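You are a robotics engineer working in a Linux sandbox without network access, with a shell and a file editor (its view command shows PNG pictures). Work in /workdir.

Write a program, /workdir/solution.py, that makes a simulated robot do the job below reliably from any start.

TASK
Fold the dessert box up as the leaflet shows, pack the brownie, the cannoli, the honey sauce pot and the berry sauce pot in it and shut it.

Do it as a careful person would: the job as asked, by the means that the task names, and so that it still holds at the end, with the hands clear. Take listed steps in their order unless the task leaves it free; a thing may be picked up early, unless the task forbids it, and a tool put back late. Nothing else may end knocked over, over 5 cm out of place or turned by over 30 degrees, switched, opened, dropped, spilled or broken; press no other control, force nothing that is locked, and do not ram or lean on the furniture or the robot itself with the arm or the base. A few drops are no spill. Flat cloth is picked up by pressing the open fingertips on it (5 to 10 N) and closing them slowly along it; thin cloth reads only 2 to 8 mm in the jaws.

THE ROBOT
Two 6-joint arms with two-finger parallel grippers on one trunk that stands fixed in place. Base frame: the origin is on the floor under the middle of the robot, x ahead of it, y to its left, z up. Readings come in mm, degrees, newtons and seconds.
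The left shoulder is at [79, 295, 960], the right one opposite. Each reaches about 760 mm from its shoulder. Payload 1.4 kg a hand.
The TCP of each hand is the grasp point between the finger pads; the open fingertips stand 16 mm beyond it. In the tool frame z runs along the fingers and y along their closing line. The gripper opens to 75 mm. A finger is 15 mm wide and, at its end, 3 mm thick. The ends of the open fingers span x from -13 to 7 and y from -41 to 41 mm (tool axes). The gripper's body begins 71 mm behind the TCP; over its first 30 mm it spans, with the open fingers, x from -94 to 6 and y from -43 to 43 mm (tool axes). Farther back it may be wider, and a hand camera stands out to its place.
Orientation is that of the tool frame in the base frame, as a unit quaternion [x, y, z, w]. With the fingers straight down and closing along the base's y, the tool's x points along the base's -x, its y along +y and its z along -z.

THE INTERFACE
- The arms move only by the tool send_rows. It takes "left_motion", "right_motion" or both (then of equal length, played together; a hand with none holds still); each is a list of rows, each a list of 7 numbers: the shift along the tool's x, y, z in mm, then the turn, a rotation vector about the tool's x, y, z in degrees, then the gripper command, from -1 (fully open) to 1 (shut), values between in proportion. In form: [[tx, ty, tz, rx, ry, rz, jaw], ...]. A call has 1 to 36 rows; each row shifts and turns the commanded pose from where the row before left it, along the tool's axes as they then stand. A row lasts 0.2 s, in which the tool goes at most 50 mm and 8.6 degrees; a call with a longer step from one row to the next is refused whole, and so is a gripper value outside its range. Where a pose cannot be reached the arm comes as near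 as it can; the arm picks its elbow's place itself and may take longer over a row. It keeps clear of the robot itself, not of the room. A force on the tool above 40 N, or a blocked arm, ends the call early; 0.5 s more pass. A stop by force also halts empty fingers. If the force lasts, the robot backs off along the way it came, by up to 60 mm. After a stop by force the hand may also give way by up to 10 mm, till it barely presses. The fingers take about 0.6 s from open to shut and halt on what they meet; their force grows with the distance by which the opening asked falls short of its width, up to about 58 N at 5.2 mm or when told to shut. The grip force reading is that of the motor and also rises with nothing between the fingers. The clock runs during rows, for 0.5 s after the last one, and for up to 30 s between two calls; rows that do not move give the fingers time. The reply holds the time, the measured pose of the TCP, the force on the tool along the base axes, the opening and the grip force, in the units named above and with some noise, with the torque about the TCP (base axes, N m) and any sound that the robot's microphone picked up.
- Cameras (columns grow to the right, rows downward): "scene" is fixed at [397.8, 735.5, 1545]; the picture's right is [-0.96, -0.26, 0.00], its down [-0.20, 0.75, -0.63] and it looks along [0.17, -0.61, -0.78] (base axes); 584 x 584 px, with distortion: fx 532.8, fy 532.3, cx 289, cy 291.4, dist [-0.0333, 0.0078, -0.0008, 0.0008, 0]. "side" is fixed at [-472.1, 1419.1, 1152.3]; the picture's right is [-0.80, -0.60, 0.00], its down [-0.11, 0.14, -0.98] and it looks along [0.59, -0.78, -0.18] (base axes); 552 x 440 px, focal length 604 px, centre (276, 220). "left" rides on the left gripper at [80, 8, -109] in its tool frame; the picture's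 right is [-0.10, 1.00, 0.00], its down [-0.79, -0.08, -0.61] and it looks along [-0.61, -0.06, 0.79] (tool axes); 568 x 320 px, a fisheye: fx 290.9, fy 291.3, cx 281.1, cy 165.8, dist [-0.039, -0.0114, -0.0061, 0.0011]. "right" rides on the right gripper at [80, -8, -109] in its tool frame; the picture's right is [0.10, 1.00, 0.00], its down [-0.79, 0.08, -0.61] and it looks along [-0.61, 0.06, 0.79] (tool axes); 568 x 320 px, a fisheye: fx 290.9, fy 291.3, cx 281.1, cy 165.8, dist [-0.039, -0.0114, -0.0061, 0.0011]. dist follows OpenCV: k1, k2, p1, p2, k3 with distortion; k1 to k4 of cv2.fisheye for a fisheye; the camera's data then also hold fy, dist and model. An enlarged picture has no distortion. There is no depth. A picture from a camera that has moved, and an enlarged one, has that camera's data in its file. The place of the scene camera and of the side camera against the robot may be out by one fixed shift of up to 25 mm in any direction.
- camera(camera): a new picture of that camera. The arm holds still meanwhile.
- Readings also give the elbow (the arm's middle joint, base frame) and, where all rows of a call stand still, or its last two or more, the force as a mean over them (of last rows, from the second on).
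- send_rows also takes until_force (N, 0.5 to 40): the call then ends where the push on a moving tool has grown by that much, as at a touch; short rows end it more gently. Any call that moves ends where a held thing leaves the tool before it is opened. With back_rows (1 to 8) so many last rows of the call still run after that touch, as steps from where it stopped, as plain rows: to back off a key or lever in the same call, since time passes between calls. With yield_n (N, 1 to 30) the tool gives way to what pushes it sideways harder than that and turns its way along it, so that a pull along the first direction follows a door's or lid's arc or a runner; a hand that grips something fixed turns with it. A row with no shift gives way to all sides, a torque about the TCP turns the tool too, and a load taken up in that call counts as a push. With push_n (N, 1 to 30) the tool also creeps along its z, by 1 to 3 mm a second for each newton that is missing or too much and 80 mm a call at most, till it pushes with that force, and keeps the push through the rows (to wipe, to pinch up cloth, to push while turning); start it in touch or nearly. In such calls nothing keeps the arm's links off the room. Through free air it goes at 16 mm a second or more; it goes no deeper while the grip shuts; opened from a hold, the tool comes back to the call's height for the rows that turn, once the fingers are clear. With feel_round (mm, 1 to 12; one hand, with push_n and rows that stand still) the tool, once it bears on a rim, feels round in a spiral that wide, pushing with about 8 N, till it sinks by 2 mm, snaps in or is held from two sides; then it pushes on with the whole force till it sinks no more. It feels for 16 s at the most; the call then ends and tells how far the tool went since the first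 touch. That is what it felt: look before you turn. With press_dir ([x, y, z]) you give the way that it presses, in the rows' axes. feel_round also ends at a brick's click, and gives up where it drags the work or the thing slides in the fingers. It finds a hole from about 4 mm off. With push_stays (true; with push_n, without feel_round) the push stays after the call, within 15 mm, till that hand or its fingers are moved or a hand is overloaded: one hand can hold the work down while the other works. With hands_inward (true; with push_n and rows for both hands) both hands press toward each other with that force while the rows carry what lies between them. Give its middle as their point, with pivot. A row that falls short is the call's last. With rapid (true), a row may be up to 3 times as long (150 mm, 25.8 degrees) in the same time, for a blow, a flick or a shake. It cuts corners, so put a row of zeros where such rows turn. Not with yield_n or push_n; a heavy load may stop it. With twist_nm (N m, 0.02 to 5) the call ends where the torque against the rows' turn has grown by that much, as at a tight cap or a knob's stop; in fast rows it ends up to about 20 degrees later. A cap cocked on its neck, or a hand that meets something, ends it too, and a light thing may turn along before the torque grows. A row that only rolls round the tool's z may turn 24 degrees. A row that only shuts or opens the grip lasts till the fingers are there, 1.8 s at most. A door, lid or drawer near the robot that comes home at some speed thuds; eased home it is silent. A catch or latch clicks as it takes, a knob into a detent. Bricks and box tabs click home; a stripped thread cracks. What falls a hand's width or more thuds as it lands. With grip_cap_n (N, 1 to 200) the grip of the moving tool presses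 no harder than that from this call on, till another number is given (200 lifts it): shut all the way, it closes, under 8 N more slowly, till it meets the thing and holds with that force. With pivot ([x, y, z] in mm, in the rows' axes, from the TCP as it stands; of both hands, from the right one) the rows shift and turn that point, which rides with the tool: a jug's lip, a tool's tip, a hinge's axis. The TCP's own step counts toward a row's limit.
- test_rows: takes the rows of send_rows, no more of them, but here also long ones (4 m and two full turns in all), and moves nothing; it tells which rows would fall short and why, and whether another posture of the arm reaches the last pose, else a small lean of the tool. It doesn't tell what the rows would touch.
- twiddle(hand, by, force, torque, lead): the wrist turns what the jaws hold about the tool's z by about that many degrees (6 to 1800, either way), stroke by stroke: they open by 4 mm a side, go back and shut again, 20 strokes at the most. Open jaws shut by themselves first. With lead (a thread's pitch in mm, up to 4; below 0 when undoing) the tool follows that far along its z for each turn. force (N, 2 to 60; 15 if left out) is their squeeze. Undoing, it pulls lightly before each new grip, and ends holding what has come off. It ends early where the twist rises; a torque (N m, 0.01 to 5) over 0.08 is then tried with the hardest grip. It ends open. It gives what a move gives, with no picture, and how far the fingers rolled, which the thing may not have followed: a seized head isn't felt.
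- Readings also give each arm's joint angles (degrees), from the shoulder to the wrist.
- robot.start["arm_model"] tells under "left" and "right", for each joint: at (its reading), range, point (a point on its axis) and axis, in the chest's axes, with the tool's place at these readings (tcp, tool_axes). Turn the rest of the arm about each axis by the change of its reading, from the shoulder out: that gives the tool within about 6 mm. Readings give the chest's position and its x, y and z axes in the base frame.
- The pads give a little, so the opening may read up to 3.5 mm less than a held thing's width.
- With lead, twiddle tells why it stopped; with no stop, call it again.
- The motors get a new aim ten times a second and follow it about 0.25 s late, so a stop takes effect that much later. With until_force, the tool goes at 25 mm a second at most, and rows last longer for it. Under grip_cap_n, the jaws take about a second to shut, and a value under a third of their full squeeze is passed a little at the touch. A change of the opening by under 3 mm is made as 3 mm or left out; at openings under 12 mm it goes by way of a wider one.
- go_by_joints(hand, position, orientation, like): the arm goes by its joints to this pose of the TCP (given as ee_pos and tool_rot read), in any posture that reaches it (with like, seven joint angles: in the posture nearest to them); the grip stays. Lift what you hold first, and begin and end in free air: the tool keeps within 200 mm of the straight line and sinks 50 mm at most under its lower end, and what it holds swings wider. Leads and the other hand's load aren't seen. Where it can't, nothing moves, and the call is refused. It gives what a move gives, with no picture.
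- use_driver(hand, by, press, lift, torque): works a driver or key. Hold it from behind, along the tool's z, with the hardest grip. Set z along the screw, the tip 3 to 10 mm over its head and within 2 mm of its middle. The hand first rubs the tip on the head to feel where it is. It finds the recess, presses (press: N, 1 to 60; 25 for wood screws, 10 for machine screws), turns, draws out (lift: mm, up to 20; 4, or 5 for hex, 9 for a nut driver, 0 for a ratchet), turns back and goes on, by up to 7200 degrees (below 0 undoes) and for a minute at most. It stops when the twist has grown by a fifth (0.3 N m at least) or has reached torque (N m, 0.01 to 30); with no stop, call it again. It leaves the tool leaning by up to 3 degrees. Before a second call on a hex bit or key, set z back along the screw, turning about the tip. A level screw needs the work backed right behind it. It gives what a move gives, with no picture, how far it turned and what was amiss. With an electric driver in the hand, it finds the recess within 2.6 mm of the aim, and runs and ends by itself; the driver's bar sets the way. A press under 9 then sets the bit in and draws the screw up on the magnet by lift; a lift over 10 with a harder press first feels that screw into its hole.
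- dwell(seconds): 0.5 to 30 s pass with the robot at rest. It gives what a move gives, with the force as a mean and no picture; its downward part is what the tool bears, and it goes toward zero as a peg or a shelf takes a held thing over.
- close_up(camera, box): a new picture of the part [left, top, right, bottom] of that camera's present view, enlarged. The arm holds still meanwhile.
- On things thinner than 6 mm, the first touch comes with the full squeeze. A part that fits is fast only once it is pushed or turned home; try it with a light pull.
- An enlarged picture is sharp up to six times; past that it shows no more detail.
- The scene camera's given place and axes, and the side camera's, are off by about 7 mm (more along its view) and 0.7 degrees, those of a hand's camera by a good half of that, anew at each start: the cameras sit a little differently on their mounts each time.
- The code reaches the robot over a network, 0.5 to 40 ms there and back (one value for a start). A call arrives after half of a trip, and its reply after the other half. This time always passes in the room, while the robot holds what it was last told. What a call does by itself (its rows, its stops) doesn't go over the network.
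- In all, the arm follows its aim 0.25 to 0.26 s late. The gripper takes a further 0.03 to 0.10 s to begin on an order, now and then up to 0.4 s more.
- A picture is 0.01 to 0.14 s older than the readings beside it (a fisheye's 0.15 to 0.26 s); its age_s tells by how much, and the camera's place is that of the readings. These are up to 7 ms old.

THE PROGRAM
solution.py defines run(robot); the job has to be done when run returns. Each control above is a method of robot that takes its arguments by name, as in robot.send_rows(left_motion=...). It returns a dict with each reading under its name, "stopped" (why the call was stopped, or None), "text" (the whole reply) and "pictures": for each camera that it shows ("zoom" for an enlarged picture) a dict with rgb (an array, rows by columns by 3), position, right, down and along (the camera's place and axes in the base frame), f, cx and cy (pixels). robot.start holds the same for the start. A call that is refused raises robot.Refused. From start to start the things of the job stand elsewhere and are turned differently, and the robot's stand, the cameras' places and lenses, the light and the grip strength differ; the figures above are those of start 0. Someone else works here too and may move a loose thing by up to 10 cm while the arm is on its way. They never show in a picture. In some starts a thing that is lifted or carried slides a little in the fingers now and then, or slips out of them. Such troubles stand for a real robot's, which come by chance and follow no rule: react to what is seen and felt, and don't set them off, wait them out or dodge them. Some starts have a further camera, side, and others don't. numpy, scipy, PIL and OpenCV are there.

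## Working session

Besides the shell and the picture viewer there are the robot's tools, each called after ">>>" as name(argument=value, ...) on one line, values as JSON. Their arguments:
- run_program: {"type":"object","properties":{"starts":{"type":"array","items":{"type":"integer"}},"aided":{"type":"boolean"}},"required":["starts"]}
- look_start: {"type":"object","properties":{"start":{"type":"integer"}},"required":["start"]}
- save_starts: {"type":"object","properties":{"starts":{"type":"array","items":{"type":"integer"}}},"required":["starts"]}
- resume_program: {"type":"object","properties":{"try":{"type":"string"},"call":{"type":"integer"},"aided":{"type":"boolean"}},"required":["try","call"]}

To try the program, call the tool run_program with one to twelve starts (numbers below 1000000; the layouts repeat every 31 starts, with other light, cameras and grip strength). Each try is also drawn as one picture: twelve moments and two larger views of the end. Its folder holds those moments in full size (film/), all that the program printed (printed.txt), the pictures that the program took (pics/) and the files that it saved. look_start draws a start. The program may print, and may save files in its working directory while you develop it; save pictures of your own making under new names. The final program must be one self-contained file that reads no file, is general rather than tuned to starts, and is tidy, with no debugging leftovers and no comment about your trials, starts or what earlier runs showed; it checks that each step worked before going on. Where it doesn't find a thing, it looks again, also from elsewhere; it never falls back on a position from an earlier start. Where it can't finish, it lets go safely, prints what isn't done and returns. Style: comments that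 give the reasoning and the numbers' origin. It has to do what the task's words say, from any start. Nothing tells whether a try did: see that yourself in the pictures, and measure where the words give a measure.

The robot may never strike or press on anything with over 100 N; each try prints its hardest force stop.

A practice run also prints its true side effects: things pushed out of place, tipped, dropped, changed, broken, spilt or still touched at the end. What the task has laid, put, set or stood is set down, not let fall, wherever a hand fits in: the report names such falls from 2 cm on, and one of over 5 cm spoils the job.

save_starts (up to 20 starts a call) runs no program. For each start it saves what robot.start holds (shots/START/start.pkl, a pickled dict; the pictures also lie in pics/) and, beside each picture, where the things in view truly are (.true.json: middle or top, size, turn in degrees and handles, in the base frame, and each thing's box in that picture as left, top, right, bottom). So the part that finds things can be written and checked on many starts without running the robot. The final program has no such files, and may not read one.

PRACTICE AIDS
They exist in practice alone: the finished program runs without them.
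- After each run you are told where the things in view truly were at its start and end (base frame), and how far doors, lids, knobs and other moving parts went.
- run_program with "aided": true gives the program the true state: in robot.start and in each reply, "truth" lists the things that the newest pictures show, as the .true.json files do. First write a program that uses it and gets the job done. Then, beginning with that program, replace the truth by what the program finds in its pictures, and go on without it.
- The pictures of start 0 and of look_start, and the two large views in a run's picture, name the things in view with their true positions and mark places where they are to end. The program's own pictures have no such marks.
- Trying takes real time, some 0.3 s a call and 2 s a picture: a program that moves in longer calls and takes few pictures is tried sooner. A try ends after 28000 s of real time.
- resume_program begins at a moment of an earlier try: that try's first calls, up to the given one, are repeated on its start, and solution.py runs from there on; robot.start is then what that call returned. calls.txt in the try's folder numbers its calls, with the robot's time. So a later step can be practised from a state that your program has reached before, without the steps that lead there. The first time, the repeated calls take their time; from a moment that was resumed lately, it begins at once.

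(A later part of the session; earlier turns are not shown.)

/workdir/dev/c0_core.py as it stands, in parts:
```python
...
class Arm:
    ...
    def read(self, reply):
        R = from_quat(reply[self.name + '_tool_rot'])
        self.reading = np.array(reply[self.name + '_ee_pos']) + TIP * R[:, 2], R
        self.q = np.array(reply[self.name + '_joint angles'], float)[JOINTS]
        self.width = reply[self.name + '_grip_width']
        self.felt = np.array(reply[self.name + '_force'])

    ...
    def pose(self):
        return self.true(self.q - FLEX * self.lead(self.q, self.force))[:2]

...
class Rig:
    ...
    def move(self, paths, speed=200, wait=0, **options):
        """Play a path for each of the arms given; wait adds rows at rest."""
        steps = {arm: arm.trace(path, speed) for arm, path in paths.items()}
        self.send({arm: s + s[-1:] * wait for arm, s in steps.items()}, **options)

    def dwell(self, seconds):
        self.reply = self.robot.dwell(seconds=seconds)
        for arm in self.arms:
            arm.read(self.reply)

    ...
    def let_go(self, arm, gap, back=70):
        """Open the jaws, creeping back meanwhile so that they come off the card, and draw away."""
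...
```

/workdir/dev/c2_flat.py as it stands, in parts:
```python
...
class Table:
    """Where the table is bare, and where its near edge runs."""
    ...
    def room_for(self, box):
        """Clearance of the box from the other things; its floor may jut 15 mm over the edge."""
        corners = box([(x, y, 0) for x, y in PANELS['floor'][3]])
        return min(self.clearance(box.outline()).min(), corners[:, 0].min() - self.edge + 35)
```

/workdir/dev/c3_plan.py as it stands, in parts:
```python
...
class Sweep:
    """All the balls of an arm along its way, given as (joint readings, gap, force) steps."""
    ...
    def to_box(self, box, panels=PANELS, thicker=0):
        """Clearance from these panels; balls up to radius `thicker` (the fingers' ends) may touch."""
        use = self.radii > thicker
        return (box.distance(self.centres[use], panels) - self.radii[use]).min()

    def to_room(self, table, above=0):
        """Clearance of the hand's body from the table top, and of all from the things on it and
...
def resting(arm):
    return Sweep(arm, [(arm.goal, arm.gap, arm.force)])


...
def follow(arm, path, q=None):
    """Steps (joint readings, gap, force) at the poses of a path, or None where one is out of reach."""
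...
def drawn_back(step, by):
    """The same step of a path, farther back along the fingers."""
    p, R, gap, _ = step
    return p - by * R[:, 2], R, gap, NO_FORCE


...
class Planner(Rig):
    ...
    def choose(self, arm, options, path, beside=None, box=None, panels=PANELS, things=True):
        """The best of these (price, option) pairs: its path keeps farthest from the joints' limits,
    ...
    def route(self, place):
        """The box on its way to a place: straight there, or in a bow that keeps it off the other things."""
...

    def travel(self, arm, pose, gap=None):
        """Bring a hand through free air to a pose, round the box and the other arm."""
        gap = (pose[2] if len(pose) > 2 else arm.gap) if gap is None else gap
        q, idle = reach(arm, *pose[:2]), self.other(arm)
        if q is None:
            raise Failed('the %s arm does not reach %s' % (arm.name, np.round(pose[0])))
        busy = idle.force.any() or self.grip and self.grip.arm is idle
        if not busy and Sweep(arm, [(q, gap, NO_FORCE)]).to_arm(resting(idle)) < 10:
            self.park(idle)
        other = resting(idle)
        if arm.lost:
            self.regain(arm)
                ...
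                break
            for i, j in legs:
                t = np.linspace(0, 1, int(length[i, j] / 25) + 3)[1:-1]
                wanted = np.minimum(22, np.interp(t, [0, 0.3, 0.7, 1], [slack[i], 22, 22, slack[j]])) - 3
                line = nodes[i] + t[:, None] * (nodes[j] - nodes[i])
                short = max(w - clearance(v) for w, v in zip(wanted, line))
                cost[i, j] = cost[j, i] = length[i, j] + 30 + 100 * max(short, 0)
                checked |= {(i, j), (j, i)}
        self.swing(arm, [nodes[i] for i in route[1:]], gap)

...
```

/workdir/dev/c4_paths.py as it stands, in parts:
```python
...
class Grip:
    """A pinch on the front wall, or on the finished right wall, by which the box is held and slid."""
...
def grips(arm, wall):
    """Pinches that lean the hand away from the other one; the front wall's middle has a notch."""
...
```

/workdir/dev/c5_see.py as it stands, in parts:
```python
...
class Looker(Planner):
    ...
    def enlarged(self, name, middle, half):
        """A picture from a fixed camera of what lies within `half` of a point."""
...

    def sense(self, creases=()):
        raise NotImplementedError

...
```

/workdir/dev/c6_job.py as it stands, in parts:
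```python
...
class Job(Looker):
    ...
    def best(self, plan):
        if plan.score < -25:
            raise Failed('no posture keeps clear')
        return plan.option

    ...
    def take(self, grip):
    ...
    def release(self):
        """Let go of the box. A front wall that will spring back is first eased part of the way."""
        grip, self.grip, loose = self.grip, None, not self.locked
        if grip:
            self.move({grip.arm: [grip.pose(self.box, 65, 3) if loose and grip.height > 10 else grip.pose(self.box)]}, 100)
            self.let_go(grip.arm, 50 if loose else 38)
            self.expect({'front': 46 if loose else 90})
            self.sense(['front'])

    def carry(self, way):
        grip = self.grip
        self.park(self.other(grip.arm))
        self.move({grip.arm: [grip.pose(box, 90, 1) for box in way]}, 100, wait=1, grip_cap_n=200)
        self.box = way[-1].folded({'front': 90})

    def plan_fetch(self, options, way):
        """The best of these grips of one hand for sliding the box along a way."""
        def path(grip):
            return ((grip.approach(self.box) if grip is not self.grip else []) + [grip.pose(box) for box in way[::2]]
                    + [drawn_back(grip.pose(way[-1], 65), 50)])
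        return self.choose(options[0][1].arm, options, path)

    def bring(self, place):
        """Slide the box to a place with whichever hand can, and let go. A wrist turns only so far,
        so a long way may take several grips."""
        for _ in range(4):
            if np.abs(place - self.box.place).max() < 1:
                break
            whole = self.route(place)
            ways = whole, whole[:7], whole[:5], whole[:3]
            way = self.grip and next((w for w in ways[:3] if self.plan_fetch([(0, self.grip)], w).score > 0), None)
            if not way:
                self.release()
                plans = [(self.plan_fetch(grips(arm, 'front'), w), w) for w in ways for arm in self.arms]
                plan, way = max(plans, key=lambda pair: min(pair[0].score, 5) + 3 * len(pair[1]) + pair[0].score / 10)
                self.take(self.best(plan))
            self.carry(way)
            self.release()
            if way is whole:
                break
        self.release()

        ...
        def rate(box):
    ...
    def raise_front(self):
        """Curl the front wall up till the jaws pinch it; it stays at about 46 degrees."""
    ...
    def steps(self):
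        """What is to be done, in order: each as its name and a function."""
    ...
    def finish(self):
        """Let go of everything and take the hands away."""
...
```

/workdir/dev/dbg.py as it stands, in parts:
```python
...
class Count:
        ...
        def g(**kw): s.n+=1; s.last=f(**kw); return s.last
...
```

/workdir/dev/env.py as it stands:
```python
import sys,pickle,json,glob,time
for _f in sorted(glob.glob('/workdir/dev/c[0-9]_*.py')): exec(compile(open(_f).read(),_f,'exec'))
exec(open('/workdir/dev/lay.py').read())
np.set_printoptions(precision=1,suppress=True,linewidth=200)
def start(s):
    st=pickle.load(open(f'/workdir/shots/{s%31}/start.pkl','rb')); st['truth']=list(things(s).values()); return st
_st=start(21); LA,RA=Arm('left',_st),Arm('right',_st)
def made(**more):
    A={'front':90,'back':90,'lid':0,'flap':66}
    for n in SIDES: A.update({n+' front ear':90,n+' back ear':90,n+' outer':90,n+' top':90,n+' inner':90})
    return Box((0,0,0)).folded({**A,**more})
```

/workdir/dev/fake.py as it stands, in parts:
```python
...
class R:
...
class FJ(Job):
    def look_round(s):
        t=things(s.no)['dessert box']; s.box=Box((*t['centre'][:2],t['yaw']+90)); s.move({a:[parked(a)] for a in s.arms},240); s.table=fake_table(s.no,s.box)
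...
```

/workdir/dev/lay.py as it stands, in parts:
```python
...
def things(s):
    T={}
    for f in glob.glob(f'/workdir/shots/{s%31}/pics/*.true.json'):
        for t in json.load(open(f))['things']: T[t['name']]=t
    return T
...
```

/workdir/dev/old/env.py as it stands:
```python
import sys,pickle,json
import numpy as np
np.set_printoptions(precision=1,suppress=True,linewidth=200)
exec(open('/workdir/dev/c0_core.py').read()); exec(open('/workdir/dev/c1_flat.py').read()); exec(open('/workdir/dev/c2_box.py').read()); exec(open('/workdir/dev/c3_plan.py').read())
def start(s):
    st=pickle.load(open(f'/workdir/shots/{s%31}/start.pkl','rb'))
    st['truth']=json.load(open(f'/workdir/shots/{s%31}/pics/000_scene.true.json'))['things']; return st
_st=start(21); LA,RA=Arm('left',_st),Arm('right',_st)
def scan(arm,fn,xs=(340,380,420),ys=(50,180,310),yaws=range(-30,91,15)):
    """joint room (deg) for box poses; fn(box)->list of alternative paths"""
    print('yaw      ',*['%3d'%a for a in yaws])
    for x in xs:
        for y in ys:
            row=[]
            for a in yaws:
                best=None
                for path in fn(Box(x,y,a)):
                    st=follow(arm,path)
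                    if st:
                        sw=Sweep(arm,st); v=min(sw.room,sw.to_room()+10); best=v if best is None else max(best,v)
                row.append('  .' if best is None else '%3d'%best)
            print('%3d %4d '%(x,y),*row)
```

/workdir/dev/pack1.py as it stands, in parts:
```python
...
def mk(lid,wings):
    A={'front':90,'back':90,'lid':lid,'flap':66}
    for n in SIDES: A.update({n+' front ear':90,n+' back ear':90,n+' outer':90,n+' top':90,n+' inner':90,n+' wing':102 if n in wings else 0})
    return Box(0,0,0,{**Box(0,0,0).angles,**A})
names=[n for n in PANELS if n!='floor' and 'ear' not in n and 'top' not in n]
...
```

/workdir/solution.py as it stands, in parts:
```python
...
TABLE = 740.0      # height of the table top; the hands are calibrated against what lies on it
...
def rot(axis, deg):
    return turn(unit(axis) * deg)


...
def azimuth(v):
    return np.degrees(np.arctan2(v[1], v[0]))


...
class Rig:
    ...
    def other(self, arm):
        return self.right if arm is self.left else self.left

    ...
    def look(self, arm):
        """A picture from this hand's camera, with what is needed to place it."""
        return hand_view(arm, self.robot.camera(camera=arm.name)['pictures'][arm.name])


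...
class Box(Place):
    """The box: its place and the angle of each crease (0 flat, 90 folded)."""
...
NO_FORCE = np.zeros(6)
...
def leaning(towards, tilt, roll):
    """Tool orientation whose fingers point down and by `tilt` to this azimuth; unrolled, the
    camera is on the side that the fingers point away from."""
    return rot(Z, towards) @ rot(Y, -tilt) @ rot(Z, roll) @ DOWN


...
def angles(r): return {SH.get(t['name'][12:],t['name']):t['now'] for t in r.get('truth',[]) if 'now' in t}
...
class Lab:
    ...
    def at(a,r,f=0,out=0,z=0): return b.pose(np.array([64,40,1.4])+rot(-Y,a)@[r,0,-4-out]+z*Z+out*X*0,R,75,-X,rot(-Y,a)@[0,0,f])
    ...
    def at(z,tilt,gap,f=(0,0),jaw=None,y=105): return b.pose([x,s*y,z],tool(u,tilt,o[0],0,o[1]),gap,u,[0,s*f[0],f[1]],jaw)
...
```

```bash
cd /workdir; python3 - <<'E'
s=open('dev/c6_job.py').read()
a=s.index("            ways = whole, whole[:7]"); b=s.index("            self.carry(way)\n            self.release()")
s=s[:a]+'''
            def best_leg(choices):
                plans = [(self.plan_fetch(options, way), way) for way in (whole, whole[:7], whole[:5], whole[:3]) for options in choices]
                return max(plans, key=lambda pair: min(pair[0].score, 5) + pair[0].score / 10 + 3 * len(pair[1]))
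            plan, way = best_leg([[(0, self.grip)]]) if self.grip else (None, None)
            if not plan or plan.score < -20:
                self.release()
                plan, way = best_leg([grips(arm, 'front') for arm in self.arms])
                self.take(self.best(plan))
'''+s[b:]
open('dev/c6_job.py','w').write(s)
E
export OMP_NUM_THREADS=1 OPENBLAS_NUM_THREADS=1; (timeout 300 python3 -u dev/fake.py 24 3 2>&1 | cut -c1-400 > /tmp/f22.txt &); timeout 200 python3 dev/fake.py 6 25 2>&1 | cut -c1-330; sleep 5; cat /tmp/f22.txt
```

```text
6 521s 31cpu tf(385,186,62):16/32 n4 L rw(450,275,-16):10/62 n18 L L rw(410,130,11):8/34 n60 R pb(355,110,33):14/37 n3 R rw(435,130,-20):19/37 n4 R L
25 492s 16cpu tf(385,146,50):10/60 n2 [bring -8] L rw(420,175,-4):16/120 n6 R L lw(395,70,4):19/119 n4 R R L
trying again: no posture keeps clear
trying again: no posture keeps clear
trying again: no posture keeps clear
trying again: no posture keeps clear
24 27s 10cpu tf(385,146,50):10/42 n2 [bring -34] tf(385,146,50):10/42 n2 [bring -34] tf(385,146,50):10/42 n2 [bring -34] tf(385,146,50):10/42 n2 [bring -34] FAILED the tuck flap: it did not take in 4 tries
3 493s 18cpu tf(370,146,50):16/69 n3 rw(420,255,-4):11/107 n20 R L rw(410,130,5):11/79 n2 R pb(415,30,15):20/25 n2 R rw(435,110,-20):19/116 n2 L L
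```

```bash
cd /workdir; export OMP_NUM_THREADS=1 OPENBLAS_NUM_THREADS=1; cat > /tmp/a.py <<'E'
import sys; sys.argv=['x']
exec(open('/workdir/dev/fake.py').read().split("if __name__")[0])
def parts(j,arm,path):
    out=[]; q=None
    for st in path:
        s=follow(arm,[st],q)
        if s is None: out.append('X'); q=None; continue
        q=s[0][0]; sw=Sweep(arm,s); out.append('%d/%d'%(2*(sw.room-6),sw.to_room(j.table)))
    return ' '.join(out)
for no,place in ((24,(385,146,50)),):
    r=R(start(no)); r.job=j=FJ(r); j.no=no; j.log=[]; j.look_round(); j.raise_front(); g=j.grip; place=np.array(place,float)
    w=j.route(place)
    print(no,j.box.place,'kept',g.arm.name,g.side,g.along,g.at,parts(j,g.arm,[g.pose(b) for b in w]))
    for a in (65,75,90):
      for d in (0,30,50): print(a,d,parts(j,g.arm,[drawn_back(g.pose(b,a),d) for b in w]))
E
python3 /tmp/a.py
```

```text
24 [287.5 223.5 -22. ] kept left 1 -10 55.0 50/27 42/33 35/31 28/25 12/16 X X X X
65 0 17/-24 2/-23 -11/-17 X X X X X X
65 30 19/-6 3/-13 -10/-17 X X X X X X
65 50 22/-12 6/-20 -8/-25 X X X X X X
75 0 28/-6 17/0 6/8 -1/5 -5/-2 X X X X
75 30 31/11 19/4 8/1 0/-2 -4/-11 X X X X
75 50 34/8 22/1 11/-2 2/-8 -1/-17 X X X X
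90 0 50/27 42/33 35/31 28/25 12/16 X X X X
90 30 54/39 46/35 39/31 32/24 15/15 X X X X
90 50 58/43 50/38 43/35 36/25 18/15 X X X X
```

```bash
cd /workdir; python3 - <<'E'
s=open('dev/c6_job.py').read()
s=s.replace("+ [drawn_back(grip.pose(way[-1], 65), 50)])","+ [drawn_back(grip.pose(way[-1]), 50)])")
a=s.index("        if grip:\n            self.move({grip.arm: [grip.pose(self.box, 65, 3)"); b=s.index("            self.let_go(grip.arm, 50 if loose")
s=s[:a]+'''        if grip:
            def path(angle):
                return [grip.pose(self.box, angle, 3), drawn_back(grip.pose(self.box, angle), 50)]
            eased = loose and grip.height > 10 and self.choose(grip.arm, [(0, 65), (6, 78), (12, 90)], path).option
            self.move({grip.arm: path(eased)[:1] if eased else [grip.pose(self.box)]}, 100)
'''+s[b:]
open('dev/c6_job.py','w').write(s)
E
export OMP_NUM_THREADS=1 OPENBLAS_NUM_THREADS=1; (timeout 300 python3 -u dev/fake.py 24 8 2>&1 | cut -c1-400 > /tmp/f22.txt &); timeout 200 python3 dev/fake.py 26 2>&1 | cut -c1-330; sleep 1; cat /tmp/f22.txt; sed -n 1,40p runs/066_start21/calls.txt | cut -c1-150 | head -8; cat runs/066_start21/pics/267_zoom.json | cut -c1-400
```

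```text
26 515s 39cpu tf(400,166,62):16/22 n4 L rw(375,315,-4):5/47 n23 L L rw(410,170,17):9/30 n60 lw(410,130,-2):18/24 n4 R pb(385,150,27):19/24 n7 R rw(435,130,-14):20/26 n4 L L ll(435,190,-20):12/80 n43
24 507s 20cpu tf(385,146,50):10/42 n2 R rw(450,255,-10):15/103 n19 L L rw(410,130,5):11/87 n2 R pb(415,50,27):18/28 n3 R rw(435,110,-20):19/87 n2 L L
8 474s 16cpu tf(370,146,50):16/73 n3 rw(420,215,-4):12/120 n12 R L lw(410,90,4):19/127 n5 R R L ll(435,110,-20):12/139 n2
1 2.0 s send_rows
2 5.8 s send_rows
3 6.7 s send_rows
4 7.6 s send_rows
5 8.4 s send_rows
6 9.9 s send_rows
7 11.5 s send_rows
8 13.6 s send_rows
{"position": [-15.8, 1152.9, 1108.5], "right": [-0.9182, -0.3961, 0.0], "down": [-0.0844, 0.1956, -0.977], "along": [0.387, -0.8971, -0.2131], "f": 1733.7, "cx": 280.6, "cy": 164.6, "age_s": 0.047}
```

```bash
cd /workdir; python3 - <<'E'
s=open('dev/c5_see.py').read()
s=s.replace('''    def sense(self, creases=()):''','''    def watch(self, arm, point, distance, around=0, dip=48):
        """A picture of a point from this hand, from about that far round from the side of the arm's
        base and that steeply. The point comes to lie above the middle, where no finger hides it."""
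        def path(option):
            heading, down, roll = option
            sight = rot(Z, heading) @ rot(Y, down) @ X
            R = rot(sight, roll) @ leaning(heading, 68 - down)
            return [(point - distance * sight - R @ arm.mount[0], R, arm.gap, NO_FORCE)]
        heading = azimuth(point - arm.points[0]) + around
        options = [(abs(a) / 8 + abs(d) / 5 + abs(roll) / 15, (heading + a, dip + d, roll))
                   for a in (0, -20, 20, -40, 40) for d in (0, 12, 24) for roll in (0, -30, 30)]
        plan = self.choose(arm, options, path, resting(self.other(arm)), self.box)
        if plan.score < 0:
            return None
        self.travel(arm, path(plan.option)[0], wait=2)
        return self.look(arm)

    def sense(self, creases=()):''')
open('dev/c5_see.py','w').write(s)
s=open('dev/c3_plan.py').read()
s=s.replace("def travel(self, arm, pose, gap=None):","def travel(self, arm, pose, wait=0):").replace("        gap = (pose[2] if len(pose) > 2 else arm.gap) if gap is None else gap\n","        gap = pose[2] if len(pose) > 2 else arm.gap\n").replace("for i in route[1:]], gap)","for i in route[1:]], gap, wait)")
open('dev/c3_plan.py','w').write(s)
E
cat > dev/dbg.py <<'E'


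# ================================================================ development harness
import pickle, os, time, glob, sys, traceback
np.set_printoptions(precision=1, suppress=True, linewidth=200)
SH={'front wall':'F','back wall':'B','right front ear':'rfe','left front ear':'lfe','right back ear':'rbe','left back ear':'lbe','right outer wall':'rO','left outer wall':'lO','right wall top':'rT','left wall top':'lT','right inner wall':'rI','left inner wall':'lI','lid':'lid','tuck flap':'tuck','right lid wing':'rw','left lid wing':'lw'}
LONG={'F':'front','B':'back','lid':'lid','tuck':'flap'}
for n in ('left','right'): LONG.update({n[0]+k:n+' '+v for k,v in dict(fe='front ear',be='back ear',O='outer',T='top',I='inner',w='wing').items()})
SHORT={v:k for k,v in LONG.items()}
def startno(): return int(re.findall(r'start(\d+)',os.getcwd())[-1])
def pack_view(v):
    d={k:x for k,x in v.__dict__.items() if k not in('smooth','arm','rgb') and not k.startswith('_')}; d['png']=cv2.imencode('.png',v.rgb)[1]
    if hasattr(v,'arm'): d['name']=v.arm.name
    return d
class Proxy:
    def __init__(s,robot): s.r=robot; s.n=0; s.start=robot.start; s.Refused=robot.Refused; s.things={}; s.angles={}; s.when={}; s.log=[]; s.t=robot.start.get('time_s',0); s.job=None; s.take(robot.start)
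    def take(s,r):
        for t in r.get('truth',[]):
            s.things[t['name']]=t
            if 'now' in t and t['name'][12:] in SH: k=LONG[SH[t['name'][12:]]]; s.angles[k]=t['now']; s.when[k]=s.n
    def __getattr__(s,k):
        f=getattr(s.r,k)
        def g(**kw):
            s.n+=1; r=f(**kw); s.take(r); s.t=r.get('time_s',s.t)
            if 'left_ee_pos' in r and s.job:
                fr=sys._getframe(1); names=[]
                while fr: names.append((fr.f_code.co_name,fr.f_lineno)); fr=fr.f_back
                where=[n for n in names if n[0] not in('send','move','swing','push','dwell','settle')][:2]; b=s.things.get('dessert box',{})
                s.log.append(dict(n=s.n,t=s.t,where=where,angles=dict(s.angles),box=(*b.get('centre',()),b.get('yaw',0)+90,b.get('tilt')),believed=s.job.box and s.job.box.place,
                    wares={k:(*s.things[k]['centre'],s.things[k]['yaw'],s.things[k].get('tilt')) for k in WARES if k in s.things},
                    r={k:v for k,v in r.items() if k not in('pictures','truth','text')},arms={a.name:(a.goal,a.force,a.gap,a.errors) for a in s.job.arms}))
                extra=[x for x in r['text'].split('\n') if x and not x.startswith(('left_','right_','chest','time_s','left joints','right joints','stops so far','truth'))]
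                if extra: print('  !!',s.n,where[0][0],*[e[:110] for e in extra])
            return r
        return g
class Lab(Job):
    TRUTH=True; DATA=True; STOP=None
    def __init__(s,robot):
        s.no=startno(); px=Proxy(robot); s.index=0; s.T=np.zeros(3); s.count=0; s.aided='truth' in robot.start
        if px.t>0.01:
            fs=[f for f in sorted(glob.glob('/workdir/dev/ck/%d_*.pkl'%s.no),key=os.path.getmtime) if abs(float(f.split('_')[-1][:-4])-px.t)<0.3]
            ck=pickle.load(open(fs[-1],'rb')); cur=px.start; px.start=ck.pop('start'); Job.__init__(s,px); s.reply=cur; px.n=ck.pop('n'); px.angles={**ck.pop('true_angles'),**px.angles}
            for a in s.arms: a.__dict__.update(ck.pop(a.name)); a.read(cur)
            s.box=Box(*ck.pop('box')); s.table=Table.__new__(Table); s.table.__dict__.update(ck.pop('table')); g=ck.pop('grip')
            if g: s.grip=Grip.__new__(Grip); s.grip.__dict__.update(g); s.grip.arm=getattr(s,g['arm'])
            s.__dict__.update(ck)
        else: Job.__init__(s,px)
        px.job=s
    def state(s):
        ck={k:v for k,v in s.__dict__.items() if k not in('robot','left','right','arms','reply','fixed','box','table','grip','aided','no') and not k.startswith('_')}
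        ck.update(n=s.robot.n,true_angles=s.robot.angles,box=(s.box.place,s.box.angles),table=s.table and s.table.__dict__,grip=s.grip and {**s.grip.__dict__,'arm':s.grip.arm.name},**{a.name:dict(a.__dict__) for a in s.arms})
        return ck
    def mark(s):
        s.dwell(0.5); os.makedirs('/workdir/dev/ck',exist_ok=True)
        pickle.dump({**s.state(),'start':s.robot.start},open('/workdir/dev/ck/%d_%d_%.1f.pkl'%(s.no,s.index,s.robot.t),'wb')); pickle.dump(s.robot.log,open('log.pkl','wb'))
        return 'call %d t%.0f'%(s.robot.n,s.robot.t)
    def ours(s,xy,yaw): return (*(rot(Z,s.T[2])@(np.array([*xy[:2],TABLE])-MIDDLE)+MIDDLE)[:2]+s.T[:2],yaw+s.T[2])
    def true_box(s):
        b=s.robot.things['dessert box']; return Box(s.ours(b['centre'],b['yaw']+90),{**s.box.angles,**s.robot.angles})
    def true_ware(s,name):
        t=s.robot.things[name]; x,y,yaw=s.ours(t['centre'],t['yaw']); return np.array([x,y,t['foot_top_z'][0]]),yaw
    def record(s,kind,views,**more):
        if not s.DATA: return
        st=s.state(); st.pop('table'); s.count+=1
        pickle.dump(dict(kind=kind,views=[pack_view(v) for v in views],state=st,things=dict(s.robot.things),age={k:s.robot.n-v for k,v in s.robot.when.items()},**more),open('see%03d.pkl'%s.count,'wb'))
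    def look_round(s):
        t=time.process_time(); Job.look_round(s)
        if s.aided:
            b=s.robot.things['dessert box']; s.T=np.array([0,0,s.box.place[2]-b['yaw']-90.]); s.T[:2]=s.box.place[:2]-s.ours(b['centre'],0)[:2]
        print('found',s.box.place,'T',s.T,'edge',s.table.edge,list(s.mounts),'cpu %.0f'%(time.process_time()-t))
        cv2.imwrite('table.png',np.uint8(np.clip(s.table.field*2+100,0,255))[::-1,::-1])
    def survey(s,arm):
        views=Job.survey(s,arm); s.record('survey',views); return views
    def sense(s,creases=()):
        if not s.table: return
        prior=s.box; free=[a for a in s.arms if not (s.grip and s.grip.arm is a) and not a.force.any()]; mid=s.box([20,0,60]); views=[]
        true=s.true_box(); s.box=true
        for a in free:
            if len(free)<2 or resting(a).to_box(s.box)<120: views.append(s.watch(a,mid,380,-25*a.side))
        views=[v for v in views if v]+[s.enlarged(n,mid,290 if not s.locked else 240) for n in s.fixed]+[s.look(a) for a in s.arms if a not in free]
        true=s.true_box(); s.box=prior; s.record('sense',views,creases=creases,true=(true.place,true.angles)); s.box=true
        print(' ',sys._getframe(1).f_code.co_name,'box',true.place.round(),'off',(true.place-prior.place).round(),' '.join('%s=%.0f'%(SHORT[k],v) for k,v in true.angles.items() if k in creases or abs(v-prior.angles[k])>9),*([s.mark()] if sys._getframe(1).f_code.co_name=='until' else []))
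    def find(s,name,hand=None):
        foot,yaw=s.true_ware(name)
        if hand: s.dwell(0.5); views=[s.look(hand),s.enlarged('scene',foot,70)]
        elif sys._getframe(1).f_code.co_name=='pack' and name=='brownie' and not s.packed and s.grip is None:
            views=[v for v in [s.watch(s.right,foot,330,0,62)] if v]+[s.enlarged('scene',foot,220)]
        else: return foot,yaw
        s.record('find',views,name=name,true={k:s.true_ware(k) for k in WARES}); return s.true_ware(name)
    def site(s,liked,rate):
        sc={}
        def r(b): v=rate(b); sc[tuple(b.place)]=v[0]; return v
        out=Job.site(s,liked,r)
        if np.abs(out[0]-s.box.place).max()>1: print('  site (%d,%d,%d) %.0f/%.0f n%d'%(*out[0],sc[tuple(out[0])],s.table.room_for(s.box.at(out[0])),len(sc)))
        return out
    def best(s,plan):
        if plan.score<0: print('  [%s %.0f]'%(sys._getframe(1).f_code.co_name,plan.score))
        return Job.best(s,plan)
def run(robot):
    job=LAB(robot); steps=list(job.steps())
    try:
        for job.index in range(job.index,len(steps)):
            name,step=steps[job.index]
            if job.STOP==name: return
            print('#',name,flush=True); step()
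        print('DONE'); job.finish()
    except (Failed,robot.Refused) as why: print('STOPPED',why); job.finish()
    except Exception: print(traceback.format_exc()[-900:])
    finally: pickle.dump(job.robot.log,open('log.pkl','wb'))
LAB=Lab
E
cat > mk.sh <<'E'
#!/bin/bash
# mk.sh [extra files]: development build;  mk.sh final: the clean program
cd /workdir/dev
if [ "$1" = final ]; then cat c[0-9]_*.py > ../solution.py; else cat c[0-9]_*.py dbg.py "$@" > ../solution.py; fi
python3 -m py_compile ../solution.py
E
mkdir -p dev/old/ck; mv dev/ck/* dev/old/ck/; mv dev/cal*.pkl dev/fit*.pkl dev/pack1.py dev/old/; ./mk.sh
```

```text
(no output)
```

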